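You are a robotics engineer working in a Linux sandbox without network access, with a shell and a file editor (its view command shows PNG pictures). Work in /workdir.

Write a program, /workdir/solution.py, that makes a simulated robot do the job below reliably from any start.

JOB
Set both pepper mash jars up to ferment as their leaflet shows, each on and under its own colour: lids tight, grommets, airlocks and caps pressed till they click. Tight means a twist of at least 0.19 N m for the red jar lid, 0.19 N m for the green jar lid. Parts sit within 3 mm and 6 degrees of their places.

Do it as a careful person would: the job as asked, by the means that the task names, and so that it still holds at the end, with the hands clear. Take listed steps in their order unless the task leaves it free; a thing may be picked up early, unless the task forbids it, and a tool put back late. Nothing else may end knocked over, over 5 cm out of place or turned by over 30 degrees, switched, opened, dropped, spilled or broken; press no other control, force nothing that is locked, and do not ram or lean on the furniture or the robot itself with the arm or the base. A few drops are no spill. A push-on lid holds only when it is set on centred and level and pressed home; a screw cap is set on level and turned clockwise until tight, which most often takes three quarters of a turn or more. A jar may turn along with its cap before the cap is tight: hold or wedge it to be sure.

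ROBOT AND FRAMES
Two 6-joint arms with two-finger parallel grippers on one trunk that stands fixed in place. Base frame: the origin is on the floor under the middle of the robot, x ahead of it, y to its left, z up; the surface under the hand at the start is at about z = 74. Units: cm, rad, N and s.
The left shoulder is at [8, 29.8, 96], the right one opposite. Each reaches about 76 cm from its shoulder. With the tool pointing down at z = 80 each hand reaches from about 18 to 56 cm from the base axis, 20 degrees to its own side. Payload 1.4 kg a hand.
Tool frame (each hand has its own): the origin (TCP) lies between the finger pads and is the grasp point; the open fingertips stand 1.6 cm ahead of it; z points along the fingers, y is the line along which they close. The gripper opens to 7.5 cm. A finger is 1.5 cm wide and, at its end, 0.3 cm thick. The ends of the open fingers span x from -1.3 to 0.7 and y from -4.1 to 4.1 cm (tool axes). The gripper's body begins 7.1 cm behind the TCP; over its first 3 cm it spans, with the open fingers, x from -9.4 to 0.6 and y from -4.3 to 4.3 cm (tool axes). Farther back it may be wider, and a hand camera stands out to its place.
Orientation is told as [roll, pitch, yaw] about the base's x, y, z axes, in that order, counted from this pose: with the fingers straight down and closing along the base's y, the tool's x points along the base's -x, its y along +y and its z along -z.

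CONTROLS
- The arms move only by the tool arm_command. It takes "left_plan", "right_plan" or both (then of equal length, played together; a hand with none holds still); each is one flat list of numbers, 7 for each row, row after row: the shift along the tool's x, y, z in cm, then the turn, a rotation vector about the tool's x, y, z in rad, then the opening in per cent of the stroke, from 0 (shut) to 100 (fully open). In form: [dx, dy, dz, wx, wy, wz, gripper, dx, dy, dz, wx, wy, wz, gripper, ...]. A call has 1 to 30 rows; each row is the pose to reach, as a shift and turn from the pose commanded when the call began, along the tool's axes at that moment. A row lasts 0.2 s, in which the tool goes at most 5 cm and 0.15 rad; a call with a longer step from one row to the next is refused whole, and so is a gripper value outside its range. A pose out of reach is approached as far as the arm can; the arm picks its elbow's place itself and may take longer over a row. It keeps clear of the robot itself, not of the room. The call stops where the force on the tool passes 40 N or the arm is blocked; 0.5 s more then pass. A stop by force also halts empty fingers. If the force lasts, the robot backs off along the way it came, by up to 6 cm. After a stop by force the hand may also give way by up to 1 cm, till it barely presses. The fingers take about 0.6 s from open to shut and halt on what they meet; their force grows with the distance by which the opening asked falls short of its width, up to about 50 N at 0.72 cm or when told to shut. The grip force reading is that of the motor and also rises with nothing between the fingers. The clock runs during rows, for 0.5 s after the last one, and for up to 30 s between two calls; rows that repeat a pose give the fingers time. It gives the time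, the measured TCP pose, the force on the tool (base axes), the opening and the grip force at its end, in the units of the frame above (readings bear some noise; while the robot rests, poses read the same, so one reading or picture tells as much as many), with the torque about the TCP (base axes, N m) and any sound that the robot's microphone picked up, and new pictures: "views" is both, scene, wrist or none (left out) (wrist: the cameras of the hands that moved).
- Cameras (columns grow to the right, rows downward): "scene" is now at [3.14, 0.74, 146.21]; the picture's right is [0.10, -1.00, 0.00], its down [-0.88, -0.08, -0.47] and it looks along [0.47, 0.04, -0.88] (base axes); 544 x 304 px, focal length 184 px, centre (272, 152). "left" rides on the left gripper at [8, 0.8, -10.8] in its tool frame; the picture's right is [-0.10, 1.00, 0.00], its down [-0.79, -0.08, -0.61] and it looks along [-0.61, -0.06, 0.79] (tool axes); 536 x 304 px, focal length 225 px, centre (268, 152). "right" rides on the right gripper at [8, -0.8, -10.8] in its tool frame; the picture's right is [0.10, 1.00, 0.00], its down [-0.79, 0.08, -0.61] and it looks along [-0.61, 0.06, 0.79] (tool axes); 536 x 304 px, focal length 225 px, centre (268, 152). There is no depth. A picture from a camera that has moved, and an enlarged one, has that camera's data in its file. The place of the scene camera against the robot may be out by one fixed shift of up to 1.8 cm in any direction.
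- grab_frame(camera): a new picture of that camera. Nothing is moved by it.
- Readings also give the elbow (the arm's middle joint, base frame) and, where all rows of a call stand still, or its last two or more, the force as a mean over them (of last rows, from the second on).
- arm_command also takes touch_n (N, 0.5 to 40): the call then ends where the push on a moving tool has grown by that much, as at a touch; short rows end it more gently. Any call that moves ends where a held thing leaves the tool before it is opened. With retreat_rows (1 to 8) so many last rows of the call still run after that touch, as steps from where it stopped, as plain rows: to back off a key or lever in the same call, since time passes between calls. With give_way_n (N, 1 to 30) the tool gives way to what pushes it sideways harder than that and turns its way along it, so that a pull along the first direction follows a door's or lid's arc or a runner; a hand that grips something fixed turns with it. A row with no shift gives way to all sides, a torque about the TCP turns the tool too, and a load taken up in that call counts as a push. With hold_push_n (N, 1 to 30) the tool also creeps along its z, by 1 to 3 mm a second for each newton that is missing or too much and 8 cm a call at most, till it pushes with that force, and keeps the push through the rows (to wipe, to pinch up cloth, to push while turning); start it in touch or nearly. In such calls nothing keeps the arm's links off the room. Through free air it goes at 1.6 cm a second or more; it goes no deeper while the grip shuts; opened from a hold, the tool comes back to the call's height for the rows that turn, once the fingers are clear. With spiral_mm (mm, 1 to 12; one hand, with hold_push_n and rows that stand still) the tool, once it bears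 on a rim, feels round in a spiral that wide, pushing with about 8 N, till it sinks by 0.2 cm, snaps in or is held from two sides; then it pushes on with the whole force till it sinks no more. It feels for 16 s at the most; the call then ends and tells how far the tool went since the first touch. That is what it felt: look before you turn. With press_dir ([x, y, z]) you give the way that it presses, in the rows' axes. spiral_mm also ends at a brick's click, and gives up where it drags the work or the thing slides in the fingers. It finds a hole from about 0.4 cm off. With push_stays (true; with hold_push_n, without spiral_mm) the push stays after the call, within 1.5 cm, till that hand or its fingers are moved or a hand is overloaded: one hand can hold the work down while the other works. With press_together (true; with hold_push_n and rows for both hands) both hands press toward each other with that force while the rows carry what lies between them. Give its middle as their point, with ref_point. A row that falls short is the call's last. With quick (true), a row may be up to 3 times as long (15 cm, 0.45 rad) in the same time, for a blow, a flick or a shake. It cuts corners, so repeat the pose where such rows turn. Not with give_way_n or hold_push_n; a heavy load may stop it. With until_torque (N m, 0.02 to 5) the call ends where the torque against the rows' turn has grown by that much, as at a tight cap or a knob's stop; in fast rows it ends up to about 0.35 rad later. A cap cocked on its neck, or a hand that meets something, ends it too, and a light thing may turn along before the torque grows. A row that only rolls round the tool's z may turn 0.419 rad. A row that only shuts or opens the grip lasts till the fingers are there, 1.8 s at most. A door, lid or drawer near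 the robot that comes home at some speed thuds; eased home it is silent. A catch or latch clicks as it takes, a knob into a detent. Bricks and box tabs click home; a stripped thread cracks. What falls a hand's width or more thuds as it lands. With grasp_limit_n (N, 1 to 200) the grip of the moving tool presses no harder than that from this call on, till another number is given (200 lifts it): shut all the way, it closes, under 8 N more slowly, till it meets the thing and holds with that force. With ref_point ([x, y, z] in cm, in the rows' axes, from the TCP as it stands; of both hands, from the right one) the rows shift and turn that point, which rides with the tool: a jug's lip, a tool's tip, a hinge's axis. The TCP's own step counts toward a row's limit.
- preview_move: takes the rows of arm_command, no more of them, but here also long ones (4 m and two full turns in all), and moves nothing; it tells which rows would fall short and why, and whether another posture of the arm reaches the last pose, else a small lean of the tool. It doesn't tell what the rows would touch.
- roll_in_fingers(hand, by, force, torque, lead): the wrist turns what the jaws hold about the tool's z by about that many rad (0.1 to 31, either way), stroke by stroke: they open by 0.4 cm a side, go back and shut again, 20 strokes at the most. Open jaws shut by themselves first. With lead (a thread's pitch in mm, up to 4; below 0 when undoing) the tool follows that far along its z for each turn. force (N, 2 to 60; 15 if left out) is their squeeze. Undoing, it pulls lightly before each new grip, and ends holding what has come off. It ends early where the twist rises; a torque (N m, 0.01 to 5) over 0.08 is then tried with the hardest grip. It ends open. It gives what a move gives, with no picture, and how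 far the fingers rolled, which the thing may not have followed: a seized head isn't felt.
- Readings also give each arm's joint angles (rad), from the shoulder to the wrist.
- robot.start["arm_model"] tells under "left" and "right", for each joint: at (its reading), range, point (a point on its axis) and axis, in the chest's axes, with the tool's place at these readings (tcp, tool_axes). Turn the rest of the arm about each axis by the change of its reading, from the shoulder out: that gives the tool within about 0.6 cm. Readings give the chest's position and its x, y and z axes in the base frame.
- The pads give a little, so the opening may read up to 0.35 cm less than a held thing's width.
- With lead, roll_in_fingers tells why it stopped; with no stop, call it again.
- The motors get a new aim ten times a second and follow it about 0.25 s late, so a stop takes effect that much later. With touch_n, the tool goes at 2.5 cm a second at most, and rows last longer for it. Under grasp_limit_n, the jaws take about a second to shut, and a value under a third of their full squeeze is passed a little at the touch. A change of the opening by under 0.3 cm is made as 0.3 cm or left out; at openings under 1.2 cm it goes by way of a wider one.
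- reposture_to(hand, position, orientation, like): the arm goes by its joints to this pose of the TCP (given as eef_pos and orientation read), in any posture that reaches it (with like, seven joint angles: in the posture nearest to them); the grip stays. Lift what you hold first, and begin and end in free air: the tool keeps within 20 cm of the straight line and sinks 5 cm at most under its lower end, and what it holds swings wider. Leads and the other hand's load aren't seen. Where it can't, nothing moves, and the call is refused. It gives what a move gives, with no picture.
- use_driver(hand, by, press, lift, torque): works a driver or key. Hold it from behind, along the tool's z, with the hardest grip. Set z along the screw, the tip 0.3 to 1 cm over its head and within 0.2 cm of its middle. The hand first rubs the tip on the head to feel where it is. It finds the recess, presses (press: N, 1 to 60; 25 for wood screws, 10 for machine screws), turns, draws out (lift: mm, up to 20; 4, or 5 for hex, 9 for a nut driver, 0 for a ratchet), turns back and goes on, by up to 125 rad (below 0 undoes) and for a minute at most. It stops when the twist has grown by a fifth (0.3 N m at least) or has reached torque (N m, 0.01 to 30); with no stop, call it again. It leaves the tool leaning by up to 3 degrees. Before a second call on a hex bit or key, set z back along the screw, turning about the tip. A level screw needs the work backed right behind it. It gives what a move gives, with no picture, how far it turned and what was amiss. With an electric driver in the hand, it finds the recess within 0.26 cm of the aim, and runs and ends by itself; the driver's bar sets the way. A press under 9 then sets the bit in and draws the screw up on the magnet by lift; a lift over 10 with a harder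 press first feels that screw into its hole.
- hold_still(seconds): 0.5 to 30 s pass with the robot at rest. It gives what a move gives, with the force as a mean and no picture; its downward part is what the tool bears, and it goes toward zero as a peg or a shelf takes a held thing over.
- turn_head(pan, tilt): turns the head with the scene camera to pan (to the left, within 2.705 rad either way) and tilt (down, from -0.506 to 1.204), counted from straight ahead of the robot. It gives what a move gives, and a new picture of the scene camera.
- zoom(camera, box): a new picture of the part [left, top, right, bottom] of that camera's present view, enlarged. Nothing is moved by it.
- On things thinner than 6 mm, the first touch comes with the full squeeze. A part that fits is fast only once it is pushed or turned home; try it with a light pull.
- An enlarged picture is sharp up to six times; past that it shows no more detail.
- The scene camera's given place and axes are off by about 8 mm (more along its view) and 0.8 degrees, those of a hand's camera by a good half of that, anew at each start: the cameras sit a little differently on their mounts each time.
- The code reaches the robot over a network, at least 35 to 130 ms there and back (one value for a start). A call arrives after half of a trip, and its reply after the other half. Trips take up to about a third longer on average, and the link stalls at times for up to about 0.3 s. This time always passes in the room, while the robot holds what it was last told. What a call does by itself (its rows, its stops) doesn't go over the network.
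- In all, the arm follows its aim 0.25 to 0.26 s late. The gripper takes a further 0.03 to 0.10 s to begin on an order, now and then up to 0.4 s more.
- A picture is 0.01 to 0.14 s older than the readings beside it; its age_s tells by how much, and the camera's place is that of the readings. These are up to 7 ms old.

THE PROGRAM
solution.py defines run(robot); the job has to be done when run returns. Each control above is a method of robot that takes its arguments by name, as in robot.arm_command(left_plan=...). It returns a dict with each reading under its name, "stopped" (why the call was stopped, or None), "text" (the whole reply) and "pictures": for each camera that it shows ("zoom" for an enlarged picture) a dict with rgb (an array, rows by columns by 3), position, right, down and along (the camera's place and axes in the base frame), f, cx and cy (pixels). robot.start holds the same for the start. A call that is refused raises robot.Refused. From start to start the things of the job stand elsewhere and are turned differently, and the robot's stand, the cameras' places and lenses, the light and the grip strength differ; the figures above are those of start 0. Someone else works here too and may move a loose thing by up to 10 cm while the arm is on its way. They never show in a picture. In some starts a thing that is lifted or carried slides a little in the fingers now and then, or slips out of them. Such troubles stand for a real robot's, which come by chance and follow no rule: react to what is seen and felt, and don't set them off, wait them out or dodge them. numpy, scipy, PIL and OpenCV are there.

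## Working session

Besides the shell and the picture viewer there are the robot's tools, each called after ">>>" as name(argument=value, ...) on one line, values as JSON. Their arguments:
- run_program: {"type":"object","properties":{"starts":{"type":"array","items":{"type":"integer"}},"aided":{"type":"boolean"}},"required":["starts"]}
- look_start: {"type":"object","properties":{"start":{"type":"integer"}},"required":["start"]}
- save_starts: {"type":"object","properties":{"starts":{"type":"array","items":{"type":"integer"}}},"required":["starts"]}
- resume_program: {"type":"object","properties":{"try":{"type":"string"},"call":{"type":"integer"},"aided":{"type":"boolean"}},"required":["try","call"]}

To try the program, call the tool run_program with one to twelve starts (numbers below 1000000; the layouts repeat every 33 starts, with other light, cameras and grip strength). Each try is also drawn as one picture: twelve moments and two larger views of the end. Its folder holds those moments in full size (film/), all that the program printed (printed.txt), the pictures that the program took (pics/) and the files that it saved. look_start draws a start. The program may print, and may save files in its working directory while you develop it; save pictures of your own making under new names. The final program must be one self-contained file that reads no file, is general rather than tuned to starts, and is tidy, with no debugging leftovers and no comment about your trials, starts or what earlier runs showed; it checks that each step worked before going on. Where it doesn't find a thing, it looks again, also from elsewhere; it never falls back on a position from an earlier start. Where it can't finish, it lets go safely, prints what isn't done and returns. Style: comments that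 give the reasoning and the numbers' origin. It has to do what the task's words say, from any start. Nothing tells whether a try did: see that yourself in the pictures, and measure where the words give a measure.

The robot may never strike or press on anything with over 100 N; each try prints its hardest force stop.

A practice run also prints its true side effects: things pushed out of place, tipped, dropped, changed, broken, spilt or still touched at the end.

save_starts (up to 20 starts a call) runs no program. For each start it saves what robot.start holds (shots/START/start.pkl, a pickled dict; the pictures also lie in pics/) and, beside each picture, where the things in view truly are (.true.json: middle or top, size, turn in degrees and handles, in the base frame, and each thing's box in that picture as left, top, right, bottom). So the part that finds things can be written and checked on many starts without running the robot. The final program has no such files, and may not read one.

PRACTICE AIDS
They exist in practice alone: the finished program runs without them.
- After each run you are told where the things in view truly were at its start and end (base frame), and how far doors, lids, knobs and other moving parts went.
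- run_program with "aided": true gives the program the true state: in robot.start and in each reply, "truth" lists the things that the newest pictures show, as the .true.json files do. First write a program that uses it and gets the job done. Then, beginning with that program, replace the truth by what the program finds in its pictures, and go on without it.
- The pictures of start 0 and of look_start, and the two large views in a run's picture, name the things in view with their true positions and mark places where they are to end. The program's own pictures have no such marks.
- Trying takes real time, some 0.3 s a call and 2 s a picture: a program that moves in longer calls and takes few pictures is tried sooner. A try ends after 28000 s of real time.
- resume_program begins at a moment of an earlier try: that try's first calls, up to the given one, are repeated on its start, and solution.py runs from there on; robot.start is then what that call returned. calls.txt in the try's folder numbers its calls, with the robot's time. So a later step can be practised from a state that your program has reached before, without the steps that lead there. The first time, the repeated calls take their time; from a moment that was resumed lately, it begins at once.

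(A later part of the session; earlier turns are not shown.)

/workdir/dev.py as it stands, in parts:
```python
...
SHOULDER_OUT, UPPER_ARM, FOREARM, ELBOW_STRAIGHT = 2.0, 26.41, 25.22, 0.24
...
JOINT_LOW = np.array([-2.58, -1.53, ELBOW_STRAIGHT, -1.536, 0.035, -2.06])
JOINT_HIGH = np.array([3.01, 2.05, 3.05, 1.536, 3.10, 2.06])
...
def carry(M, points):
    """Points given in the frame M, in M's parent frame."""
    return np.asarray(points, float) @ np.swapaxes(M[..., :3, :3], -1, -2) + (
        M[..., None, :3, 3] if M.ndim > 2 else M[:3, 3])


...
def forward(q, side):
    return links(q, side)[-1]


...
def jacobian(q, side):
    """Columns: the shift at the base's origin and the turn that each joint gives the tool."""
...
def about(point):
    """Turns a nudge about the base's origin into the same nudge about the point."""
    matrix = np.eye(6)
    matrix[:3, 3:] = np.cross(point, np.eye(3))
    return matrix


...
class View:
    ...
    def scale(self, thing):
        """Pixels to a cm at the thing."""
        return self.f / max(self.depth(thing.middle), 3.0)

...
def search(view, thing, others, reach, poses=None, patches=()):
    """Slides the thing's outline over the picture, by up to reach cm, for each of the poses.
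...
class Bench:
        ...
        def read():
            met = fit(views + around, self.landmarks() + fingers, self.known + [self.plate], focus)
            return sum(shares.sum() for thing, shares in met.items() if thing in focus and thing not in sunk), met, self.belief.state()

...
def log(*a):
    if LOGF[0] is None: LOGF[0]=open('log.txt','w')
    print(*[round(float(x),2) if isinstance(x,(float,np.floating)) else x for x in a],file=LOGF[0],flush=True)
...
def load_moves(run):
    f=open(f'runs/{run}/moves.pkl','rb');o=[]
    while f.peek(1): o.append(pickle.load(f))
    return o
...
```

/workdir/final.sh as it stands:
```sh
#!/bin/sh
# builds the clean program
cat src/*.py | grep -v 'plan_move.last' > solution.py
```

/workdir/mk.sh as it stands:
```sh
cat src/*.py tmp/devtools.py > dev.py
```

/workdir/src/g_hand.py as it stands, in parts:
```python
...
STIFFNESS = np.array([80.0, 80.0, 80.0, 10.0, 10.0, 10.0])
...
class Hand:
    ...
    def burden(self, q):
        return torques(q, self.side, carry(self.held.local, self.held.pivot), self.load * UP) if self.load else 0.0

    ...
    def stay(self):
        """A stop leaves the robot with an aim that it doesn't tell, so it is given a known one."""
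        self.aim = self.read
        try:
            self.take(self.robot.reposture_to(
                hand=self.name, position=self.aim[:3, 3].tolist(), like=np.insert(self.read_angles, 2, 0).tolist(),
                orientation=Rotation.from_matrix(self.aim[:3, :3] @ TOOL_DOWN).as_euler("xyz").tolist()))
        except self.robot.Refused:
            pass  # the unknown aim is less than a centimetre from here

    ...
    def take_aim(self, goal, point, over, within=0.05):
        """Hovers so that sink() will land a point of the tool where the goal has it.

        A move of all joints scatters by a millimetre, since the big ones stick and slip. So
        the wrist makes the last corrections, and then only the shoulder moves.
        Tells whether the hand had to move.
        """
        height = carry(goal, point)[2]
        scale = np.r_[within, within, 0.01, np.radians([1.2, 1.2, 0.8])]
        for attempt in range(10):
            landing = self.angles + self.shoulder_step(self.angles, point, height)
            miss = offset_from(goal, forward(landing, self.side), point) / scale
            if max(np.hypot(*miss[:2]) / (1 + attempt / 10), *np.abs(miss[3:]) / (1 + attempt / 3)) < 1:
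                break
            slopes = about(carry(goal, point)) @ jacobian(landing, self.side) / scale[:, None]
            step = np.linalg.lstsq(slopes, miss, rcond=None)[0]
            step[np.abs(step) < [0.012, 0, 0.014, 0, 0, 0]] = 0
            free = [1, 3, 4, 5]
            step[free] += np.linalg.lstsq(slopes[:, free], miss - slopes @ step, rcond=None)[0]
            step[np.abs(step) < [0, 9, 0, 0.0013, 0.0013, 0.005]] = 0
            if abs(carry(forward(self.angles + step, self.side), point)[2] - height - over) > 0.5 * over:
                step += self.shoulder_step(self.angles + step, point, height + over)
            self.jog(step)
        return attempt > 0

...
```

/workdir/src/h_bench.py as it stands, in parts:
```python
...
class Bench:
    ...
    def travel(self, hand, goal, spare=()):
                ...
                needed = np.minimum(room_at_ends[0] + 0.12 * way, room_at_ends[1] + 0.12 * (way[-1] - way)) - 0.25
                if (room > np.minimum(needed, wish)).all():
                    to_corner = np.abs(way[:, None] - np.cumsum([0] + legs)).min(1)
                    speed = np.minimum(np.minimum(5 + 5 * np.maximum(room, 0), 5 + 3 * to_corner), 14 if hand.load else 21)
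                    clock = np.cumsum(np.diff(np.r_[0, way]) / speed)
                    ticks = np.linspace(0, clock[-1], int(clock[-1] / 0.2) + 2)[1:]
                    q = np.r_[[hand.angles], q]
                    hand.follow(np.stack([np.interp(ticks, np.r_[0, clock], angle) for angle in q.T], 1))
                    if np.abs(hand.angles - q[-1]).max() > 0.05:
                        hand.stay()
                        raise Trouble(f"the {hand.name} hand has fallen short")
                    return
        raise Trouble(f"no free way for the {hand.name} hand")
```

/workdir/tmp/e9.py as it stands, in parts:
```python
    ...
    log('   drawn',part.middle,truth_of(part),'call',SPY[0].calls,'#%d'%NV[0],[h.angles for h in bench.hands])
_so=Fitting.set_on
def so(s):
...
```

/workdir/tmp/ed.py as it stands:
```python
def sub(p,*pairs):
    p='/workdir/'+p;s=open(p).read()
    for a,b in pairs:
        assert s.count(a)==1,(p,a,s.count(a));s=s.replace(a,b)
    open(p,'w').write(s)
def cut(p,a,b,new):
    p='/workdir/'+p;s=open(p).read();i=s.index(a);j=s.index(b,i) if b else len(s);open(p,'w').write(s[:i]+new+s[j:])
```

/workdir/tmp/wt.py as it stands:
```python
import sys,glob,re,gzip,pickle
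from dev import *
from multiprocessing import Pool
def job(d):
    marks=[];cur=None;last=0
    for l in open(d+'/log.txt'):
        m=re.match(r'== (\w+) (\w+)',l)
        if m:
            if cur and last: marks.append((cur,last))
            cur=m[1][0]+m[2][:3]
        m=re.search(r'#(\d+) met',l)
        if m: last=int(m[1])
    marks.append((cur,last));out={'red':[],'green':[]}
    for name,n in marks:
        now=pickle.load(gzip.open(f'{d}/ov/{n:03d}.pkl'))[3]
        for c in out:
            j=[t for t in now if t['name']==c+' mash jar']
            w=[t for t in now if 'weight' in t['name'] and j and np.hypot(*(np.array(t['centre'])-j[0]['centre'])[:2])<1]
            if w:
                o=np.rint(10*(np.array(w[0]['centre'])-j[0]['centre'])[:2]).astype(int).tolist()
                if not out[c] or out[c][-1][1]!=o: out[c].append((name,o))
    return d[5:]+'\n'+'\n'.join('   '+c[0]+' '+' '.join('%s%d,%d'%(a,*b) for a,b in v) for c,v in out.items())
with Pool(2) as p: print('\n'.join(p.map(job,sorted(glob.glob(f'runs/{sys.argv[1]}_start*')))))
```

```bash
cd /workdir; grep -B1 -A1 reposture runs/043_start57/calls.txt runs/042_start57/calls.txt | head -20; cat > tmp/q.py <<'E'
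import sys,glob
from dev import *
run='042_start57';s=1
for m in load_moves(run):
    if m['side']==s and 195<m['t']<320 or 940<m['t']<955:
        A=forward(m['aims'][-1],s);P=forward(m['read'],s)
        print('%.0f'%m['t'],m['who'][-3:-1],'min elbow aim %.1f'%np.degrees(m['aims'][:,2].min()),'read-aim',np.round(P[:3,3]-A[:3,3],1),np.degrees(m['read']-m['aims'][-1]).round(1))
print(np.degrees(ELBOW_STRAIGHT),np.degrees(JOINT_LOW),np.degrees(JOINT_HIGH))
E
./py tmp/q.py | cut -c1-150 | grep -v "'grip'\|close_on\|let_go" | head -80
```

```text
runs/043_start57/calls.txt-7 11.8 s arm_command
runs/043_start57/calls.txt:8 12.6 s reposture_to
runs/043_start57/calls.txt-9 13.4 s arm_command
--
runs/043_start57/calls.txt-23 37.8 s arm_command
runs/043_start57/calls.txt:24 38.6 s reposture_to
runs/043_start57/calls.txt-25 39.4 s arm_command
--
runs/042_start57/calls.txt-852 954.8 s arm_command
runs/042_start57/calls.txt:853 955.6 s reposture_to
runs/042_start57/calls.txt-854 958.6 s arm_command
--
runs/042_start57/calls.txt-1045 1195.6 s arm_command
runs/042_start57/calls.txt:1046 1196.5 s reposture_to
runs/042_start57/calls.txt-1047 1198.3 s arm_command
198 ['glide', 'follow'] min elbow aim 68.5 read-aim [-0.3 -0.  -1.1] [ 0.1  0.8  0.6 -0.1  0.1  0.1]
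206 ['travel', 'follow'] min elbow aim 61.1 read-aim [0.1 0.1 0.7] [-0.2 -1.   0.3 -0.1 -0.3 -0.1]
208 ['travel', 'follow'] min elbow aim 62.5 read-aim [-0.4  0.1  0.5] [ 0.2 -1.1  0.9  0.7  0.1  0. ]
211 ['take_aim', 'jog'] min elbow aim 63.3 read-aim [-0.2  0.  -0.3] [0.1 0.2 0.2 0.  0.1 0.1]
212 ['take_aim', 'jog'] min elbow aim 63.5 read-aim [-0.1 -0.  -0.2] [ 0.1  0.1  0.3 -0.2  0.   0. ]
213 ['sink', 'jog'] min elbow aim 63.8 read-aim [0.1 0.  0.1] [-0.1 -0.2  0.1 -0.1  0.  -0. ]
214 ['sink', 'jog'] min elbow aim 63.9 read-aim [ 0.1 -0.   0.1] [-0.  -0.1  0.1 -0.2  0.  -0. ]
218 ['glide', 'follow'] min elbow aim 62.2 read-aim [-0.6  0.2 -1.5] [ 0.1  1.2  0.8 -0.3  0.  -0.1]
223 ['travel', 'follow'] min elbow aim 38.4 read-aim [ 0.1 -0.2  0.9] [ 0.3 -0.9 -0.7  0.8  0.2  0.2]
225 ['glide', 'follow'] min elbow aim 91.3 read-aim [ 0.1 -0.1  0.6] [ 0.2 -0.6 -0.5  0.7  0.2 -0.3]
228 ['take_aim', 'jog'] min elbow aim 91.3 read-aim [-0.1 -0.  -0. ] [ 0.1 -0.  -0.   0.3  0.  -0. ]
228 ['take_aim', 'jog'] min elbow aim 91.3 read-aim [-0.1 -0.  -0. ] [ 0.1 -0.   0.   0.2  0.  -0. ]
230 ['take_aim', 'jog'] min elbow aim 91.3 read-aim [-0.1  0.1 -0.1] [-0.1  0.1 -0.   0.2 -0.1  0. ]
232 ['take_aim', 'jog'] min elbow aim 91.3 read-aim [-0.1  0.   0. ] [ 0.  -0.1  0.   0.2 -0.  -0. ]
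233 ['take_aim', 'jog'] min elbow aim 91.3 read-aim [-0. -0. -0.] [-0.   0.  -0.   0.1 -0.1  0. ]
235 ['sink', 'jog'] min elbow aim 91.3 read-aim [-0.1 -0.1 -0.2] [ 0.1  0.   0.3 -0.2 -0.   0. ]
236 ['sink', 'jog'] min elbow aim 91.6 read-aim [0.1 0.1 0.1] [-0.1 -0.2  0.2 -0.3 -0.   0. ]
239 ['glide', 'follow'] min elbow aim 93.0 read-aim [ 0.  -0.1  0.6] [ 0.2 -0.7 -0.2  0.5  0.  -0.2]
240 ['trim', 'jog'] min elbow aim 95.8 read-aim [-0.  -0.1 -0.1] [ 0.1 -0.   0.3 -0.4  0.  -0. ]
245 ['glide', 'follow'] min elbow aim 92.7 read-aim [-0.4  0.1 -1.1] [ 0.   0.8  1.  -0.7 -0.   0. ]
246 ['glide', 'follow'] min elbow aim 90.5 read-aim [-0.4  0.2 -1. ] [-0.1  0.3  1.6 -1.  -0.  -0.2]
252 ['travel', 'follow'] min elbow aim 62.6 read-aim [-0.4 -0.2  0.4] [ 0.2 -1.2  0.8  0.9  0.1 -0.4]
260 ['draw_nearer', 'draw_nearer'] min elbow aim 62.6 read-aim [-0.2 -0.1  0.6] [ 0.1 -1.1  0.7  0.4 -0.  -0.2]
264 ['travel', 'follow'] min elbow aim 38.5 read-aim [ 0.1 -0.1  0.8] [ 0.2 -1.3  1.4 -1.   0.2  0.5]
266 ['travel', 'follow'] min elbow aim 36.0 read-aim [-0.2  0.6  0.6] [-0.4 -1.9  2.6 -0.8  0.1  0.1]
268 ['take_aim', 'jog'] min elbow aim 33.7 read-aim [-0.4  0.2 -0.3] [-0.1 -1.1  2.9 -1.5  0.3  0. ]
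269 ['take_aim', 'jog'] min elbow aim 33.6 read-aim [-0.2  0.1 -0.3] [-0.1 -0.5  1.5 -0.6  0.1 -0. ]
270 ['sink', 'jog'] min elbow aim 36.4 read-aim [0.  0.  0.2] [ 0.  -0.2  0.6 -1.   0.2 -0. ]
276 ['draw_nearer', 'follow'] min elbow aim 35.0 read-aim [-0.3 -0.3 -1. ] [ 0.2  0.8  0.1  0.1 -0.1  0.1]
278 ['glide', 'follow'] min elbow aim 95.2 read-aim [-0.1  0.  -0.7] [-0.1  1.   0.  -1.  -0.1  0. ]
282 ['travel', 'follow'] min elbow aim 101.1 read-aim [-0.1  0.  -0.3] [ 0.5 -0.1  0.6 -0.1  0.7 -0.3]
287 ['travel', 'follow'] min elbow aim 73.2 read-aim [-0.2  0.2  0.3] [-0.2 -1.1  1.6 -1.2 -0.4 -0.6]
290 ['travel', 'follow'] min elbow aim 54.3 read-aim [ 0.  -0.1  0.5] [ 0.2 -1.2  1.7 -1.2  0.2  0.2]
292 ['take_aim', 'jog'] min elbow aim 56.0 read-aim [-0.3 -0.1 -0.6] [-0.   0.7 -0.6  0.9 -0.2 -0. ]
293 ['take_aim', 'jog'] min elbow aim 55.4 read-aim [-0.2 -0.  -0.3] [ 0.  -0.1  0.8 -0.5  0.1  0. ]
294 ['take_aim', 'jog'] min elbow aim 56.2 read-aim [-0.2 -0.1 -0.4] [-0.  -0.   0.8 -0.5 -0.2  0. ]
295 ['take_aim', 'jog'] min elbow aim 54.4 read-aim [-0.4 -0.1 -0.7] [ 0.   0.   1.3 -0.6  0.1 -0. ]
296 ['take_aim', 'jog'] min elbow aim 54.4 read-aim [-0.5 -0.1 -0.7] [-0.1  0.   1.2 -0.4 -0.2  0. ]
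297 ['take_aim', 'jog'] min elbow aim 54.5 read-aim [-0.4 -0.1 -0.6] [ 0.1  0.1  0.9 -0.1  0.1  0.1]
298 ['take_aim', 'jog'] min elbow aim 54.5 read-aim [-0.4 -0.1 -0.5] [ 0.1 -0.1  0.9 -0.1 -0.   0.1]
300 ['take_aim', 'jog'] min elbow aim 54.5 read-aim [-0.3 -0.2 -0.5] [ 0.1  0.   0.8 -0.2 -0.   0. ]
300 ['take_aim', 'jog'] min elbow aim 56.3 read-aim [-0.1  0.1 -0.2] [-0.1 -0.   0.6 -0.5 -0.1 -0.1]
302 ['sink', 'jog'] min elbow aim 56.9 read-aim [-0.1 -0.  -0.2] [ 0.  -0.1  0.5 -0.2 -0.   0. ]
303 ['sink', 'jog'] min elbow aim 57.4 read-aim [-0.1  0.1 -0.2] [-0.1  0.1  0.2 -0.2  0.  -0. ]
304 ['sink', 'jog'] min elbow aim 57.6 read-aim [-0.1 -0.  -0.2] [ 0.   0.   0.3 -0.2 -0.   0. ]
305 ['sink', 'jog'] min elbow aim 57.9 read-aim [-0.1  0.2 -0.1] [-0.2 -0.   0.4 -0.5  0.  -0. ]
306 ['sink', 'jog'] min elbow aim 58.3 read-aim [ 0.1  0.  -0.2] [-0.   0.1  0.6 -1.4  0.  -0. ]
307 ['sink', 'jog'] min elbow aim 58.9 read-aim [-0.1  0.  -0.2] [-0.  -0.1  0.5 -0.4  0.  -0. ]
311 ['glide', 'follow'] min elbow aim 58.2 read-aim [-0.7 -0.1 -1.9] [-0.   1.3  1.  -0.4 -0.1  0. ]
316 ['travel', 'follow'] min elbow aim 40.7 read-aim [0.1 0.4 0.5] [-0.3 -0.5 -0.2  0.5  0.4  0.1]
319 ['glide', 'follow'] min elbow aim 78.6 read-aim [-0.4  0.5 -0.1] [-0.2 -0.8  1.3  0.1  0.7 -0.1]
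943 ['push', 'follow'] min elbow aim 67.3 read-aim [0.1 0.1 1.2] [-0.1 -1.8  1.  -0.6 -0.1 -0. ]
946 ['push', 'follow'] min elbow aim 67.5 read-aim [ 0.  -0.2  1.1] [ 0.3 -1.6  0.8 -0.5  0.4  0.2]
947 ['glide', 'follow'] min elbow aim 66.5 read-aim [-0.5 -0.  -1.2] [ 0.2  0.2  2.  -0.9  0.2  0.1]
955 ['travel', 'follow'] min elbow aim 58.4 read-aim [-0.3 -0.2  0.2] [ 0.  -2.3  3.7 -2.2 -0.3  0.2]
13.750987083139757 [-147.82  -87.66   13.75  -88.01    2.01 -118.03] [172.46 117.46 174.75  88.01 177.62 118.03]
```

```bash
cd /workdir; cat > tmp/x.py <<'E'
from ed import *
sub('src/g_hand.py',('''        """A stop leaves the robot with an aim that it doesn't tell, so it is given a known one."""
        self.aim = self.read
''','''        """Rows count from the robot's aim, which a stop or the end of its reach shifts untold. So it is given a known one."""
        self.aim = forward(self.read_angles + self.burden(self.angles) / STIFFNESS, self.side)
'''),
('''            slopes = about(carry(goal, point)) @ jacobian(landing, self.side) / scale[:, None]
''','''            if attempt == 5:
                self.stay()
                continue
            slopes = about(carry(goal, point)) @ jacobian(landing, self.side) / scale[:, None]
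'''))
sub('src/h_bench.py',('''                    if np.abs(hand.angles - q[-1]).max() > 0.05:
                        hand.stay()
                        raise''','''                    short = np.abs(hand.angles - q[-1]).max()
                    if short > 0.025:
                        hand.stay()
                    if short > 0.07:
                        raise'''))
E
PYTHONPATH=tmp python3 tmp/x.py; sh mk.sh; sed -i 's/^_so=Fitting.set_on/_stay=Hand.stay\ndef stay(s):\n    a=s.read[:3,3];_stay(s);log("    stay",[f.name for f in traceback.extract_stack()[-3:-1]],s.read[:3,3]-a)\nHand.stay=stay\n_so=Fitting.set_on/' tmp/e9.py; sh ex.sh tmp/e9.py; ./py mock.py 2 2>&1 | tail -5
```

```text
Not done: the bell of the red jar
Not done: the bell of the green jar
Not done: the cap of the red jar
Not done: the cap of the green jar
sim 364 s, 249 pictures, real 68 s
```

>>> run_program(starts=[47,57,51,52,55], aided=true)

```text
start 47: the program ran to its end; ended at 1205 s after 1093 calls; force stops 0; side effects: none; picture: runs/044_start47/film.png
truly, at the start (base frame, cm): jar stand middle [55.4, 10.0, 75.6], turned -90.0 degrees; red mash jar middle [46.5, 36.0, 78.6], turned -2.0 degrees; glass weight middle [37.6, 35.7, 75.1], turned -80.0 degrees; white airlock bell middle [70.0, 40.5, 75.5], turned 47.0 degrees; green mash jar middle [37.5, -13.8, 78.6], turned 49.0 degrees; glass weight middle [73.2, -16.7, 75.1], turned -170.0 degrees; white airlock bell middle [64.4, 8.7, 75.5], turned -155.0 degrees; red jar lid middle [39.5, 1.8, 74.9], turned -140.0 degrees; red grommet middle [40.0, 27.9, 74.8], turned -66.0 degrees; red airlock middle [41.9, 45.0, 75.7], turned 140.0 degrees; red airlock cap middle [50.2, 43.7, 74.8], turned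 -53.0 degrees; green jar lid middle [44.1, 16.2, 74.9], turned 4.0 degrees; green grommet middle [35.0, -6.0, 74.8], turned 86.0 degrees; green airlock middle [49.0, -14.6, 75.7], turned 76.0 degrees; green airlock cap middle [58.5, -8.1, 74.8], turned 160.0 degrees; airlock rack middle [59.0, 38.5, 75.2], turned -90.0 degrees
truly, at the end (base frame, cm): jar stand middle [55.4, 10.0, 75.6], turned -90.0 degrees; red mash jar middle [56.1, 15.8, 79.8], turned -2.0 degrees; glass weight middle [56.0, 15.8, 82.1], turned -113.0 degrees; green mash jar middle [56.0, 4.2, 79.8], turned 88.0 degrees; glass weight middle [56.0, 4.1, 82.1], turned -165.0 degrees; red jar lid middle [56.1, 15.8, 83.9], turned 136.0 degrees; red grommet middle [56.1, 15.8, 85.0], turned -85.0 degrees; red airlock middle [56.1, 15.8, 87.5], turned 163.0 degrees; red airlock cap middle [56.1, 15.8, 90.7], turned -108.0 degrees; green jar lid middle [56.0, 4.2, 83.9], turned -162.0 degrees; green grommet middle [56.0, 4.2, 85.0], turned 108.0 degrees; green airlock middle [56.0, 4.2, 87.5], turned -132.0 degrees; green airlock cap middle [56.0, 4.2, 90.7], turned 173.0 degrees
red lid: the red lid lies cocked on the jar

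start 57: the program ran to its end; ended at 1260 s after 1098 calls; force stops 0; side effects: none; picture: runs/044_start57/film.png
truly, at the start (base frame, cm): jar stand middle [55.5, 17.6, 75.6], turned -5.0 degrees; red mash jar middle [37.6, 14.0, 78.6], turned -27.0 degrees; glass weight middle [79.5, 42.8, 75.1], turned 25.0 degrees; white airlock bell middle [35.0, 24.9, 75.5], turned 154.0 degrees; green mash jar middle [41.5, -7.3, 78.6], turned -180.0 degrees; glass weight middle [54.2, 4.7, 75.1], turned -17.0 degrees; white airlock bell middle [42.9, 5.2, 75.5], turned 86.0 degrees; red jar lid middle [58.3, 29.8, 74.9], turned 90.0 degrees; red grommet middle [39.6, 27.0, 74.8], turned -42.0 degrees; red airlock middle [49.1, 42.1, 75.7], turned 165.0 degrees; red airlock cap middle [39.8, 47.3, 74.8], turned -39.0 degrees; green jar lid middle [57.0, -3.8, 74.9], turned 75.0 degrees; green grommet middle [38.2, 4.9, 74.8], turned -70.0 degrees; green airlock middle [67.6, -5.8, 75.7], turned 91.0 degrees; green airlock cap middle [40.9, -15.2, 74.8], turned -123.0 degrees; airlock rack middle [59.0, -13.5, 75.2], turned -90.0 degrees
truly, at the end (base frame, cm): jar stand middle [55.5, 17.6, 75.6], turned -5.0 degrees; red mash jar middle [49.8, 18.7, 79.8], turned -7.0 degrees; glass weight middle [61.2, 17.6, 82.1], turned -44.0 degrees; green mash jar middle [61.4, 17.6, 79.8], turned 173.0 degrees; glass weight middle [49.8, 18.7, 82.1], turned -13.0 degrees; red jar lid middle [49.8, 18.7, 83.9], turned -52.0 degrees; red grommet middle [49.8, 18.7, 85.0], turned -81.0 degrees; red airlock middle [49.8, 18.7, 87.5], turned 179.0 degrees; red airlock cap middle [49.8, 18.7, 90.7], turned -94.0 degrees; green jar lid middle [61.4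, 17.6, 83.9], turned -57.0 degrees; green grommet middle [61.4, 17.6, 85.0], turned -71.0 degrees; green airlock middle [61.4, 17.6, 87.5], turned -124.0 degrees; green airlock cap middle [61.4, 17.6, 90.7], turned -43.0 degrees

start 51: the program ran to its end; ended at 1265 s after 1119 calls; force stops 0; side effects: none; picture: runs/044_start51/film.png
truly, at the start (base frame, cm): jar stand middle [54.2, 7.4, 75.6], turned -89.0 degrees; red mash jar middle [73.7, 32.8, 78.6], turned 0.0 degrees; glass weight middle [51.5, 34.0, 75.1], turned 135.0 degrees; white airlock bell middle [49.7, 22.0, 75.5], turned -7.0 degrees; green mash jar middle [49.2, -12.8, 78.6], turned -69.0 degrees; glass weight middle [66.8, -24.5, 75.1], turned 119.0 degrees; white airlock bell middle [57.5, -7.8, 75.5], turned 4.0 degrees; red jar lid middle [38.9, 21.7, 74.9], turned 85.0 degrees; red grommet middle [33.8, -15.0, 74.8], turned 54.0 degrees; red airlock middle [39.8, 39.0, 75.7], turned -40.0 degrees; red airlock cap middle [62.9, 24.3, 74.8], turned 173.0 degrees; green jar lid middle [40.1, -16.0, 74.9], turned -89.0 degrees; green grommet middle [38.2, 0.1, 74.8], turned 29.0 degrees; green airlock middle [64.1, -11.1, 75.7], turned 180.0 degrees; green airlock cap middle [44.4, -22.8, 74.8], turned 85.0 degrees; airlock rack middle [59.0, 33.5, 75.2], turned -90.0 degrees
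truly, at the end (base frame, cm): jar stand middle [54.2, 7.4, 75.6], turned -89.0 degrees; red mash jar middle [54.8, 13.2, 79.8], turned 0.0 degrees; glass weight middle [54.7, 13.3, 82.1], turned 110.0 degrees; green mash jar middle [54.9, 1.6, 79.8], turned -1.0 degrees; glass weight middle [54.8, 1.7, 82.1], turned 153.0 degrees; white airlock bell middle [54.9, 1.6, 88.7], turned 6.0 degrees; red jar lid middle [54.8, 13.2, 83.9], turned -42.0 degrees; red grommet middle [54.8, 13.2, 85.0], turned 96.0 degrees; red airlock middle [54.8, 13.2, 87.5], turned -165.0 degrees; red airlock cap middle [54.8, 13.2, 90.7], turned 168.0 degrees; green jar lid middle [54.9, 1.6, 83.9], turned -179.0 degrees; green grommet middle [54.9, 1.6, 85.0], turned 47.0 degrees; green airlock middle [54.9, 1.6, 87.5], turned -135.0 degrees; green airlock cap middle [54.9, 1.6, 90.8], turned 111.0 degrees

start 52: the program ran to its end; ended at 1178 s after 1012 calls; force stops 0; side effects: none; picture: runs/044_start52/film.png
truly, at the start (base frame, cm): jar stand middle [50.4, 10.0, 75.6], turned -90.0 degrees; red mash jar middle [50.1, 30.0, 78.6], turned -34.0 degrees; glass weight middle [33.4, 5.3, 75.1], turned -69.0 degrees; white airlock bell middle [33.0, 15.4, 75.5], turned -174.0 degrees; green mash jar middle [48.4, -8.6, 78.6], turned 145.0 degrees; glass weight middle [56.7, -8.7, 75.1], turned -118.0 degrees; white airlock bell middle [29.2, -10.1, 75.5], turned 175.0 degrees; red jar lid middle [36.5, -7.6, 74.9], turned 160.0 degrees; red grommet middle [37.0, 20.1, 74.8], turned -97.0 degrees; red airlock middle [39.1, 37.0, 75.7], turned 66.0 degrees; red airlock cap middle [64.1, 37.3, 74.8], turned -169.0 degrees; green jar lid middle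 [35.8, -15.6, 74.9], turned -93.0 degrees; green grommet middle [59.0, 7.8, 74.8], turned -149.0 degrees; green airlock middle [70.9, -14.4, 75.7], turned -143.0 degrees; green airlock cap middle [39.1, 13.0, 74.8], turned -145.0 degrees; airlock rack middle [54.0, 38.5, 75.2], turned -90.0 degrees
truly, at the end (base frame, cm): jar stand middle [50.4, 10.0, 75.6], turned -90.0 degrees; red mash jar middle [51.1, 15.8, 79.8], turned -92.0 degrees; glass weight middle [51.0, 15.8, 82.1], turned -47.0 degrees; green mash jar middle [51.0, 4.2, 79.8], turned 178.0 degrees; glass weight middle [51.0, 4.2, 82.1], turned -107.0 degrees; red jar lid middle [51.1, 15.8, 83.9], turned 101.0 degrees; red grommet middle [51.1, 15.8, 85.0], turned -129.0 degrees; red airlock middle [51.1, 15.8, 87.5], turned 164.0 degrees; red airlock cap middle [51.1, 15.8, 90.7], turned -155.0 degrees; green jar lid middle [51.0, 4.2, 83.9], turned 175.0 degrees; green grommet middle [51.0, 4.2, 85.0], turned -99.0 degrees; green airlock middle [51.0, 4.2, 87.5], turned -151.0 degrees; green airlock cap middle [51.0, 4.2, 90.7], turned -165.0 degrees
red lid: the red lid is not where it should be

start 55: the program ran to its end; ended at 1182 s after 1013 calls; force stops 0; side effects: none; picture: runs/044_start55/film.png
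truly, at the start (base frame, cm): jar stand middle [58.5, 6.6, 75.6], turned -102.0 degrees; red mash jar middle [67.9, 35.8, 78.6], turned -72.0 degrees; glass weight middle [46.8, 28.5, 75.1], turned -14.0 degrees; white airlock bell middle [43.1, 14.4, 75.5], turned 167.0 degrees; green mash jar middle [36.8, -4.9, 78.6], turned -172.0 degrees; glass weight middle [54.6, -11.5, 75.1], turned -51.0 degrees; white airlock bell middle [52.4, -20.3, 75.5], turned 119.0 degrees; red jar lid middle [35.4, 10.5, 74.9], turned -141.0 degrees; red grommet middle [45.5, 8.2, 74.8], turned -129.0 degrees; red airlock middle [39.9, 20.5, 75.7], turned -162.0 degrees; red airlock cap middle [37.7, 31.8, 74.8], turned -71.0 degrees; green jar lid middle [42.9, -13.4, 74.9], turned -86.0 degrees; green grommet middle [36.5, 2.6, 74.8], turned 23.0 degrees; green airlock middle [45.8, -1.4, 75.7], turned -75.0 degrees; green airlock cap middle [43.3, -23.6, 74.8], turned -117.0 degrees; airlock rack middle [59.0, -23.5, 75.2], turned -90.0 degrees
truly, at the end (base frame, cm): jar stand middle [58.5, 6.6, 75.6], turned -102.0 degrees; red mash jar middle [60.3, 12.2, 79.8], turned -103.0 degrees; glass weight middle [60.3, 12.2, 82.1], turned -22.0 degrees; green mash jar middle [57.9, 0.8, 79.8], turned -104.0 degrees; glass weight middle [57.9, 0.9, 82.1], turned -53.0 degrees; white airlock bell middle [57.9, 0.9, 88.7], turned 143.0 degrees; red jar lid middle [60.3, 12.2, 83.9], turned 109.0 degrees; red grommet middle [60.3, 12.2, 85.0], turned -94.0 degrees; red airlock middle [60.3, 12.2, 87.5], turned 159.0 degrees; red airlock cap middle [60.4, 12.1, 90.8], turned -128.0 degrees; green jar lid middle [57.9, 0.8, 83.9], turned 134.0 degrees; green grommet middle [57.9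, 0.8, 85.0], turned 44.0 degrees; green airlock middle [57.9, 0.8, 87.5], turned -150.0 degrees; green airlock cap middle [57.9, 0.8, 90.8], turned -77.0 degrees
```

```bash
cd /workdir; cat > tmp/lids.py <<'E'
import sys,re,glob
for d in sorted(glob.glob(f'runs/{sys.argv[1]}_start*')):
    T=open(d+'/log.txt').read();L=T.split('\n== ')
    for b in L:
        if re.match(r'\w+ lid',b):
            ls=b.split('\n');tw=[l for l in ls if 'twist' in l];lk=[l for l in ls if l.startswith('  look')]
            if tw and lk:
                m=re.search(r'z (\S+) tilt \S+ (\| true .*? z (\S+))?',lk[-1])
                print(d[5:],b[:1],m[1],m[3],len(tw),'|',' / '.join(' '.join(t.split()[1:-2][-8:]) for t in tw[-2:]),'| max free',max([int(x) for t in tw[:-2] for x in t.split()[1:-2]] or [0]))
    print('   snaps',T.count('heard snap'),'other',re.findall(r'heard (?!snap).*',T),'stays',T.count('stay ['))
E
python3 tmp/lids.py 044; ./py tmp/wt.py 044; grep -h "stay \[" runs/044*/log.txt | sort | uniq -c | sort -rn | awk '{$1="";print}' | head -30
```

```text
044_start47 r 7.83 7.80 6 | 12 11 14 12 13 19 33 34 / 31 39 46 | max free 17
044_start47 g 7.81 7.80 7 | 10 9 13 15 12 13 13 14 / 10 23 32 33 32 37 39 43 | max free 19
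   snaps 6 other [] stays 1
044_start51 r 7.83 7.80 9 | 13 15 11 12 13 14 25 29 / 28 37 42 42 50 | max free 19
044_start51 g 7.80 7.80 6 | 11 14 16 14 14 15 18 17 / 13 10 14 16 26 35 35 45 | max free 19
   snaps 6 other [] stays 3
044_start52 r 7.81 7.80 6 | 9 14 8 25 25 29 33 41 / 33 41 | max free 18
044_start52 g 7.79 7.80 6 | 10 7 12 13 10 6 11 14 / 22 29 31 35 38 39 38 93 | max free 17
   snaps 6 other [] stays 0
044_start55 r 7.80 7.80 8 | 16 10 15 15 12 13 13 13 / 23 27 27 41 40 40 39 89 | max free 19
044_start55 g 7.79 7.80 10 | 15 13 14 12 12 19 35 33 / 34 43 38 43 49 | max free 18
   snaps 6 other [] stays 1
044_start57 r 7.83 7.80 6 | 14 14 19 24 27 30 29 37 / 36 39 39 44 | max free 15
044_start57 g 7.80 7.80 7 | 13 11 14 17 10 16 13 19 / 15 14 22 35 33 40 38 47 | max free 20
   snaps 6 other [] stays 3
044_start47
   r rwei0,0 rcap-1,0
   g dwei0,-1
044_start51
   r rwei-1,1 glid0,1 rgro-1,1
   g gwei-1,0 glid-1,2 ggro0,1 gair-1,1
044_start52
   r rwei0,0 rair-1,0 gair0,0 rbel-1,0
   g gwei0,0
044_start55
   r rwei0,0
   g gwei-1,1 rlid-1,0 glid0,1
044_start57
   r rwei-1,0 rlid0,-1 rair0,0
   g dwei-2,1 gcap-2,0
 stay ['pick_up', 'travel'] [0.07 0.04 0.15]
 stay ['make_way', 'travel'] [ 0. 0.03 -0.04]
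 stay ['g', 'take_aim'] [-0.06 0.03 -0.01]
 stay ['g', 'take_aim'] [-0.04 -0.06 0.02]
 stay ['g', 'take_aim'] [-0.01 -0.02 -0.01]
 stay ['g', 'take_aim'] [-0.01 0.07 -0.03]
 stay ['g', 'take_aim'] [ 0.04 -0.04 0.03]
 stay ['bring', 'travel'] [-0.02 -0.05 0. ]
```

```bash
cd /workdir; sh final.sh; python3 - <<'E'
import ast,re,collections
src=open('solution.py').read();t=ast.parse(src)
names=collections.Counter(re.findall(r'[A-Za-z_]\w*',re.sub(r'#.*','',src)))
defs=set()
for n in ast.walk(t):
    if isinstance(n,(ast.FunctionDef,ast.ClassDef)): defs.add(n.name)
    if isinstance(n,ast.Name) and isinstance(n.ctx,ast.Store): defs.add(n.id)
    if isinstance(n,ast.Attribute) and isinstance(n.ctx,ast.Store): defs.add(n.attr)
    if isinstance(n,ast.alias): defs.add(n.asname or n.name)
print('once:',[d for d in defs if names[d]==1])
for f in ast.walk(t):
    if isinstance(f,ast.FunctionDef):
        st={n.id for n in ast.walk(f) if isinstance(n,ast.Name) and isinstance(n.ctx,ast.Store)}|{a.arg for a in f.args.args}
        ld={n.id for n in ast.walk(f) if isinstance(n,ast.Name) and isinstance(n.ctx,ast.Load)}
        u=st-ld-{'_','self'}
        if u: print(f.name,u)
print(max(map(len,src.split('\n'))),len(src.split('\n')))
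E
grep -nE "open\(|start [0-9]|trial|tried|run [0-9]|debug|TODO|truth" solution.py; cat src/a_head.py src/f_survey.py; sed -n 1,162p src/h_bench.py
```

```text
once: ['run']
143 2316
705:    """A held part may slide and swing farther than fit() searches, so all such poses are tried.
1899:# Where a part is tried in turn, in cm from where the pictures put its seat. A jar is also turned,
"""Sets both pepper mash jars up to ferment, in the order of their leaflet.

The scene camera finds the parts. From then on one Kalman filter keeps the poses of all
parts, the cameras' mounts and the errors of the arms' joints, and every picture of a hand
camera corrects it by the edges of the parts' known shapes. Each part is picked up with a
lean of the hand that also reaches its place, or else is first put down nearer.
"""
from contextlib import contextmanager, suppress

import cv2
import numpy as np
from scipy.spatial.distance import cdist
from scipy.spatial.transform import Rotation


# ---------------------------------------------------------------------------
# Finding the table and the things on it
# ---------------------------------------------------------------------------

# Tints as log(red / green) and log(blue / green) less those of the bare table, which takes out
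# the light and the camera's cast, and how far a pixel may differ. Measured in scene pictures.
TINTS = {
    "leaflet": (0.13, -0.13, 0.07), "stand": (0.42, -0.5, 0.15), "rack": (0.38, -0.5, 0.13),
    "weight": (-0.01, -0.11, 0.05), "bell": (0.1, -0.08, 0.05), "stem": (0.12, -0.09, 0.05),
    "red jar": (0.56, -0.13, 0.24), "green jar": (-0.05, -0.42, 0.2),
    "red airlock": (0.9, -0.21, 0.35), "green airlock": (-0.38, -0.52, 0.27),
    "red": (1.25, -0.22, 0.25), "green": (-0.64, -0.72, 0.18),
}
# Where a thing shows a tint that isn't simply that of its core: the main tint comes first.
# The labels tell the stand's ends apart, and the white stem those of an airlock.
PATCHES = {
    "jar": [(None, block(0, 0, 2.0, 2.0, 1.0, 5.2))],
    "airlock": [(None, block(0, 0, 0.8, 0.8, 2.8, 6.2)), ("stem", block(0, 0, 0.1, 0.1, 0.3, 1.1))],
    "stand": [(None, block(0, POCKET_Y, 10.5, 3.0, 1.0, 1.0)), ("red", block(-POCKET_X, -4.8, 3.2, 0.1, 1.0, 1.0)),
              ("green", block(POCKET_X, -4.8, 3.2, 0.1, 1.0, 1.0))],
}
FOUND = 0.3  # the least score of a search that knew nothing of the thing's place


def stitch(tiles):
    """One picture from enlarged parts of one view."""
    cx, cy = max(tile["cx"] for tile in tiles), max(tile["cy"] for tile in tiles)
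    corners = np.rint([(cy - tile["cy"], cx - tile["cx"]) for tile in tiles]).astype(int)
    height, width = tiles[0]["rgb"].shape[:2]
    rgb = np.zeros((*(corners.max(0) + (height, width)), 3), np.uint8)
    for (top, left), tile in zip(corners, tiles):
        rgb[top:top + height, left:left + width] = tile["rgb"]
    return dict(tiles[0], rgb=rgb, cx=cx, cy=cy)


def level_grid(low, high, step):
    return np.stack(np.meshgrid(np.arange(low[0], high[0], step), np.arange(low[1], high[1], step),
                                [TABLE_Z], indexing="ij"), -1)[:, :, 0]


def tints(view, low, high):
    """Each pixel's tint against the table, which fills most of the rectangle."""
    logs = np.log(view.smooth + 4)
    tint = logs[..., [0, 2]] - logs[..., [1, 1]]
    pixels = view.project(level_grid(low, high, 0.5))
    shown = view.inside(pixels) & (view.sample(pixels, view.covered) == 0)
    return tint - np.median(view.sample(pixels, tint)[shown], 0) if shown.any() else tint


def likeness(view, tint, name):
    """How well each pixel suits one of the TINTS, from 0 to 1."""
    *wanted, tolerance = TINTS[name]
    return np.exp(-0.5 * ((tint - np.float32(wanted)) ** 2).sum(-1) / tolerance ** 2) * (view.covered == 0)


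def table_extent(view):
    """The low and the high corner of the table top, which is bluer than the walls and the floor.

    A rim of the table's size finds it to 2 cm, and then each edge is found by itself.
    """
    step, band = 0.25, 12
    grid = level_grid((5, -55), (115, 75), step)
    beyond_plate = np.maximum(grid, (18, -99, 0))  # the robot's own plate is blue too
    tint = view.sample(view.project(beyond_plate), tints(view, (40, -15), (60, 35)))
    top = np.clip(tint[..., 1] - tint[..., 0], -0.2, 0)
    size = np.rint(np.divide(TABLE_SIZE, step)).astype(int)
    rim = np.pad(np.pad(np.zeros(size - 2 * band, np.float32), band, constant_values=1), band, constant_values=-1)
    score = cv2.matchTemplate(top, rim - rim.mean(), cv2.TM_CCORR)
    low = np.array(np.unravel_index(np.argmax(score), score.shape)) + band
    corners = np.array([low, low + size])
    for axis in (0, 1):
        strip = np.moveaxis(top, axis, 0)[:, low[1 - axis]:low[1 - axis] + size[1 - axis]]
        rise = np.gradient(cv2.GaussianBlur(strip, (0, 0), 1.5).mean(1))
        for corner, sign in zip(corners, (1, -1)):
            corner[axis] += np.argmax(sign * rise[corner[axis] - band:corner[axis] + band]) - band
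    return grid[tuple(corners.T)][:, :2]


def silhouette(view, thing, grow=0):
    mask = np.zeros((view.height, view.width), np.uint8)
    if view.depth(thing.middle) > thing.shape.size:
        pixels = np.clip(view.project(carry(thing.pose, thing.shape.skin())), -20000, 20000)
        cv2.fillConvexPoly(mask, cv2.convexHull(pixels.astype(np.int32)), 1)
    return cv2.dilate(mask, np.ones((2 * grow + 1, 2 * grow + 1))) > 0


def resting_poses(kind):
    """The ways in which a thing stands or lies at the start, its middle over the origin."""
    shape = SHAPES[kind]
    yaws = {"stand": np.arange(0, 360, 3), "rack": np.arange(0, 90, 10), "jar": np.arange(0, 90, 7.5),
            "airlock": np.arange(0, 360, 10)}.get(kind, [0])
    tilt = np.pi / 2 * (kind == "airlock")
    poses = frame(turn(2, np.radians(yaws)) @ turn(1, tilt))
    poses[:, :3, 3] = -poses[:, :3, :3] @ shape.middle
    poses[:, 2, 3] = TABLE_Z - (shape.skin() @ poses[0, 2, :3]).min()
    return poses


def find_leaflet(view, tint, extent):
    """It has the tint of the walls, so it is told by the two corners of its foot."""
    grid = level_grid(extent[0] + 2, extent[1] - 2, 0.25)
    white = (view.sample(view.project(grid), likeness(view, tint, "leaflet")) > 0.3).astype(np.uint8)
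    _, labels, sizes, _ = cv2.connectedComponentsWithStats(cv2.morphologyEx(white, cv2.MORPH_OPEN, np.ones((4, 4))))
    if len(sizes) < 2:
        return None
    sheet = labels == 1 + np.argmax(sizes[1:, cv2.CC_STAT_AREA])
    a, b = (grid[sheet][np.argmin(grid[sheet] @ (1, s * 0.5, 0))] for s in (1, -1))
    columns = np.flatnonzero((grid[0, :, 1] > a[1] + 1) & (grid[0, :, 1] < b[1] - 1) & sheet.any(0))
    if len(columns) < 100:
        return None
    # Things that stand before the foot hide pieces of it.
    foot = grid[np.argmax(sheet[:, columns], 0), columns, :2].astype(np.float32)
    dx, dy, x, y = cv2.fitLine(foot, cv2.DIST_WELSCH, 0.3, 0.01, 0.01).ravel()
    middle = (a[1] + b[1]) / 2
    return frame(turn(2, -np.arctan(dx / dy)) @ turn(1, LEAFLET_LEAN), (x + (middle - y) * dx / dy, middle, TABLE_Z))


def seeds(patches, grid, thing):
    """Places for the thing's middle, from a map of how well the table's colours suit it."""
    radius, long = 0.45 * thing.shape.size / 0.25, int(5 * thing.shape.size / 0.25) | 1
    blurred = cv2.GaussianBlur(patches, (0, 0), radius)
    # Strips of wall along the table's edges run on, while the patch of a thing ends.
    peaks = blurred - np.maximum(*(cv2.morphologyEx(blurred, cv2.MORPH_OPEN, np.ones(size)) for size in ((1, long), (long, 1))))
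    for _ in range(2 if thing.kind == "stand" else 12):
        row, column = np.unravel_index(np.argmax(peaks), peaks.shape)
        if peaks[row, column] > 0.05:
            cv2.circle(peaks, (int(column), int(row)), int(2.5 * radius), 0, -1)
            yield grid[row, column, :2]


def locate(view, tint, extent, thing, known, poses):
    """Looks all over the table for the thing. Gives the score and the pose of the best find."""
    core = thing.pivot + 0.5 * (np.array([thing.shape.low, thing.shape.high]) - thing.pivot)
    own = thing.name if thing.name in TINTS else thing.colour
    patches = [(likeness(view, tint, name or own), lattice(*box), 0.5 if name else 0.0)
               for name, box in PATCHES.get(thing.kind, [(None, core)])]
    free, others = patches[0][0].copy(), [other for other in known if not other.rides_on(thing)]
    for other in others:
        free[silhouette(view, other, 2)] *= 0.5 if other.kind == "jar" and thing.kind != "airlock" else 0.0
    height = carry(poses[0], thing.pivot)[2]
    grid = level_grid(extent[0] - 1, extent[1] + 1, 0.25)
    grid[..., 2] = height
    pixels = view.project(grid)
    best, start = (0.0, None), thing.local
    for seed in seeds(view.sample(pixels, free) * view.inside(pixels) * (view.depth(grid) > 3), grid, thing):
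        for reach in (min(0.9 * thing.shape.size, 7.0), 1.5):  # once more, as the perspective has changed
            thing.pose = shift(*seed) @ poses[0]
            score, pose, slide = search(view, thing, known, reach, shift(*seed) @ poses, patches)
            seed = view.on_plane(view.project(carry(pose, thing.pivot)) + slide, height)[:2]
            thing.pose = shift(*seed - carry(pose, thing.pivot)[:2]) @ pose
            if score < 0.5 * max(best[0], FOUND):
                break
        # The few edges of a thing that is mostly hidden are easily met by chance.
        shown, whole = (len(visible_edges(view, thing, hiding, 0.2)[0]) for hiding in (known, []))
        score *= min(shown / (0.8 * whole + 1), 1.0)
        points = carry(thing.pose, lattice(*core))
        on_table = (extent[0] < seed).all() and (seed < extent[1] + 0.5).all()
        if score > best[0] and on_table and all(other.shape.distance(carry(inverse(other.pose), points)).min() > 0 for other in others):
            best = (score, thing.pose)
    thing.local = start
    return best


# ---------------------------------------------------------------------------
# The bench: what stands where, how to look at it, and how to get about without touching it
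# ---------------------------------------------------------------------------

# Balls that stand for an arm, by pictures of it: link (see links()), centre and radius.
BALLS = ([(0, (0, 0, z), 4.8) for z in (11, 17, 22)] + [(1, (0, 0, 0), 5.8)]
         + [(1, (-1, 0, z), 4.8) for z in (6, 11, 16, 21)] + [(2, (0, 0, 0), 4.6)]
         + [(2, (x, 0, WRIST_LINK), 3.8) for x in (0, -4, -7.5)]
         + [(4, (-HAND_CRANK, 0, z), 3.3) for z in (-11, -14)]
         + [(4, (x, y, -8.2), 1.9) for x in (-7.9, -4.4, -0.9) for y in (-3, 0, 3)]
         + [(4, (x, 0, -12.3), 1.2) for x in (1, 3.5, 6)] + [(4, (8.7, 0, -11.7), 2.4)])
RADII = np.array([radius for _, _, radius in BALLS])
FAR = 4.0  # distances are of no interest beyond this
# What the robot keeps its hands away from, as preview_move tells, seen from an arm's yaw axis:
# the plate that the arms stand on, and the arm's own foot.
BODY = Shape(drums=[(8.0, 60, 106)], boxes=[np.array([(-40, -72, 60), (12, 12, 86)])])

PARTS = ([("stand", None), ("rack", None), ("rack", None)]
         + [(kind, colour) for kind in ("lid", "cap", "jar", "grommet", "airlock") for colour in ("red", "green")]
         + [("weight", None), ("weight", None), ("bell", None), ("bell", None)])  # the surest finds first


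def balls(q, side):
    frames = links(q, side)
    return np.stack([(frames[link] @ np.r_[centre, 1.0])[..., :3] for link, centre, _ in BALLS], -2)


def parked(hand):
    """High and to the side, where an arm hides nothing from the scene camera and its own camera sees the stand."""
    return tool_pose((24, 32 * hand.side - 1, 111), -0.2 * hand.side, np.radians(36))


class Bench:
    def __init__(self, robot):
        self.robot, self.belief = robot, Belief()
        self.hands = [Hand(robot, self.belief, name) for name in SIDE]
        # The scene camera's error along the table is booked on the table and all that is on it.
        self.table = Node(self.belief, None, np.eye(4), spread(0.9, 0, 0, 0.7))
        self.parts = [Thing(self.table, kind, colour, np.eye(4), np.zeros(6)) for kind, colour in PARTS]
        self.stand, self.known = self.parts[0], []
        self.random = np.random.default_rng(0)
        for hand in self.hands:
            fit([self.view(hand, hand.picture)], hand.fingers, [])
            hand.glide(parked(hand), speed=15)
        picture = robot.turn_head(pan=0.13, tilt=0.98)["pictures"]["scene"]
        self.camera = Node(self.belief, self.table, camera_pose(picture), spread(0.01, 0.8, 0.7, 0.01))
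        self.overview = View(picture, self.camera)
        self.extent = table_extent(self.overview)
        self.explore()

    def furnish(self):
        """A wall runs along the table's left and far edges, and a fridge stands at its right."""
        (near, right), (far, left) = self.extent
        SHAPES["top"] = Shape(boxes=[np.array([(near, right, 0), (far, left, TABLE_Z)])])
        SHAPES["walls"] = Shape(boxes=np.array([[(-99, left + 0.5, 0), (199, 199, 199)], [(far, -199, 0), (199, 199, 199)],
                                                [(near - 6, -199, 0), (199, right - 2.5, 87)]]))
        SHAPES["plate"] = Shape(boxes=[np.array([(-30, -42, 80), (16, 42, 89)])])  # hides near things from the hands
        self.top, self.walls, self.plate = (Thing(self.table, kind, None, self.table.pose, np.zeros(6))
                                            for kind in ("top", "walls", "plate"))
        self.to_come = [Thing(self.stand, "finished jar", None, self.stand.pose @ shift(x, POCKET_Y), np.zeros(6))
                        for x in (-POCKET_X, POCKET_X)]

    @contextmanager
    def imagine(self, more=(), less=()):
        """For planning with things that are not there yet, or without some that are."""
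        known = self.known
        self.known = [thing for thing in known if thing not in less] + list(more)
        try:
            yield
        finally:
            self.known = known

    def loose(self, part):
        return part.parent is self.table

    def stack(self, thing):
        """The thing, all that it stands on and, but for the stand, all that is fitted to these."""
        under = self.stack(thing.parent) if isinstance(thing.parent, Thing) else []
        return under + [part for part in self.known if part.parent is thing and (thing.kind != "stand")] + [thing]

    def other(self, hand):
        return self.hands[hand is self.hands[0]]

    def make_way(self, worker=None):
        for hand in self.hands:
            if hand is not worker:
                self.travel(hand, parked(hand))
                if hand.opening > 2 and not hand.held:
                    hand.grip(1.5)  # open fingers would hide the stand from its camera

    def enlarged_scene(self):
        """The table in a picture that is pieced together from fourfold enlargements."""
        low, high = self.extent
        pixels = self.overview.project(lattice(np.r_[low, TABLE_Z], np.r_[high, TABLE_Z + 9]))
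        size = np.array([self.overview.width, self.overview.height])
        tile = size // 4
        counts = np.minimum(np.ceil(np.ptp(pixels, axis=0) / tile).astype(int), 4)
        corner = np.clip((pixels.min(0) + pixels.max(0) - counts * tile) // 2, 0, size - counts * tile).astype(int)
        return View(stitch([self.robot.zoom(camera="scene", box=np.r_[at, at + tile].tolist())["pictures"]["zoom"]
                            for at in corner + tile * np.array(list(np.ndindex(*counts)))]), self.camera)

    def explore(self):
        """Finds everything for the first time."""
        view = self.enlarged_scene()
        pose = find_leaflet(view, tints(view, *self.extent), self.extent)
        leaflet = [] if pose is None else [Thing(self.table, "leaflet", None, pose, spread(0.7, 0.1, 1.0, 1.0))]
        self.known += leaflet
        self.find(view, self.missing())
        fit([view], leaflet, self.known)
        self.extent = table_extent(view)
        self.furnish()
        self.look_round()

    def survey(self):
        """Checks that all things are still in their places and looks for the missing ones, also from elsewhere."""
        self.make_way()
        view = self.enlarged_scene()
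        for kinds in (("stand", "jar"), SHAPES):  # a tall thing that was moved may now hide a small one
            suspects = [part for part in self.parts if part.kind in kinds and self.loose(part)]
            for part in suspects:
                self.belief.loosen(part, spread(0.3, 0, 0, 3))
            for part, shares in fit([view], self.landmarks(), self.known).items():
                if part in suspects and shares.max() < 0.45:
                    self.known.remove(part)
            self.find(view, {part: FOUND for part in suspects if part not in self.known})
        if self.missing():
            self.look_round()

    def missing(self):
        """The parts that aren't known, each with the score that a find has to beat."""
        return {part: FOUND for part in self.parts if part not in self.known}

    def find(self, view, wanted):
        tint, found = tints(view, *self.extent), []
        for part in wanted:
            others, poses = [thing for thing in self.known if thing is not part], resting_poses(part.kind)
            if any(thing.rides_on(part) for thing in others):  # jars may hide the labels that tell the stand's ends apart
                poses = poses[poses[:, :2, 0] @ part.pose[:2, 0] > 0]
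            score, pose = locate(view, tint, self.extent, part, others, poses)
            if score > wanted[part]:
                part.put(self.table, pose, spread(0.5, 0.02, 0.2, 5))
                self.known, wanted[part] = others + [part], score
                found.append(part)
        fit([view], found, self.known)

    def view(self, hand, picture):
        """A view through a hand's camera, with that gripper and the other arm masked."""
        other, bare = self.other(hand), View(picture, hand.camera)
        covers = sum(hand.finger_hulls(), [carry(hand.pose, lattice((-10, -6.5, -7.5), (1.6, 6.5, -6.2)))])
        near_finger = other.finger_hulls()[int(carry(inverse(other.pose), bare.eye)[1] > 0)]
        arm = balls(other.angles, other.side)[:, None] + RADII[:, None, None] * unit(lattice(-np.ones(3), np.ones(3)))
        return View(picture, hand.camera, covers + [hull for hull in near_finger + list(arm) if bare.depth(hull).min() > 3])

    def snapshot(self, hand):
        return self.view(hand, self.robot.grab_frame(camera=hand.name)["pictures"][hand.name])

    def landmarks(self):
        """The printed lines of the leaflet would be mistaken for its edges."""
        return [thing for thing in self.known if thing.kind != "leaflet"]
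```

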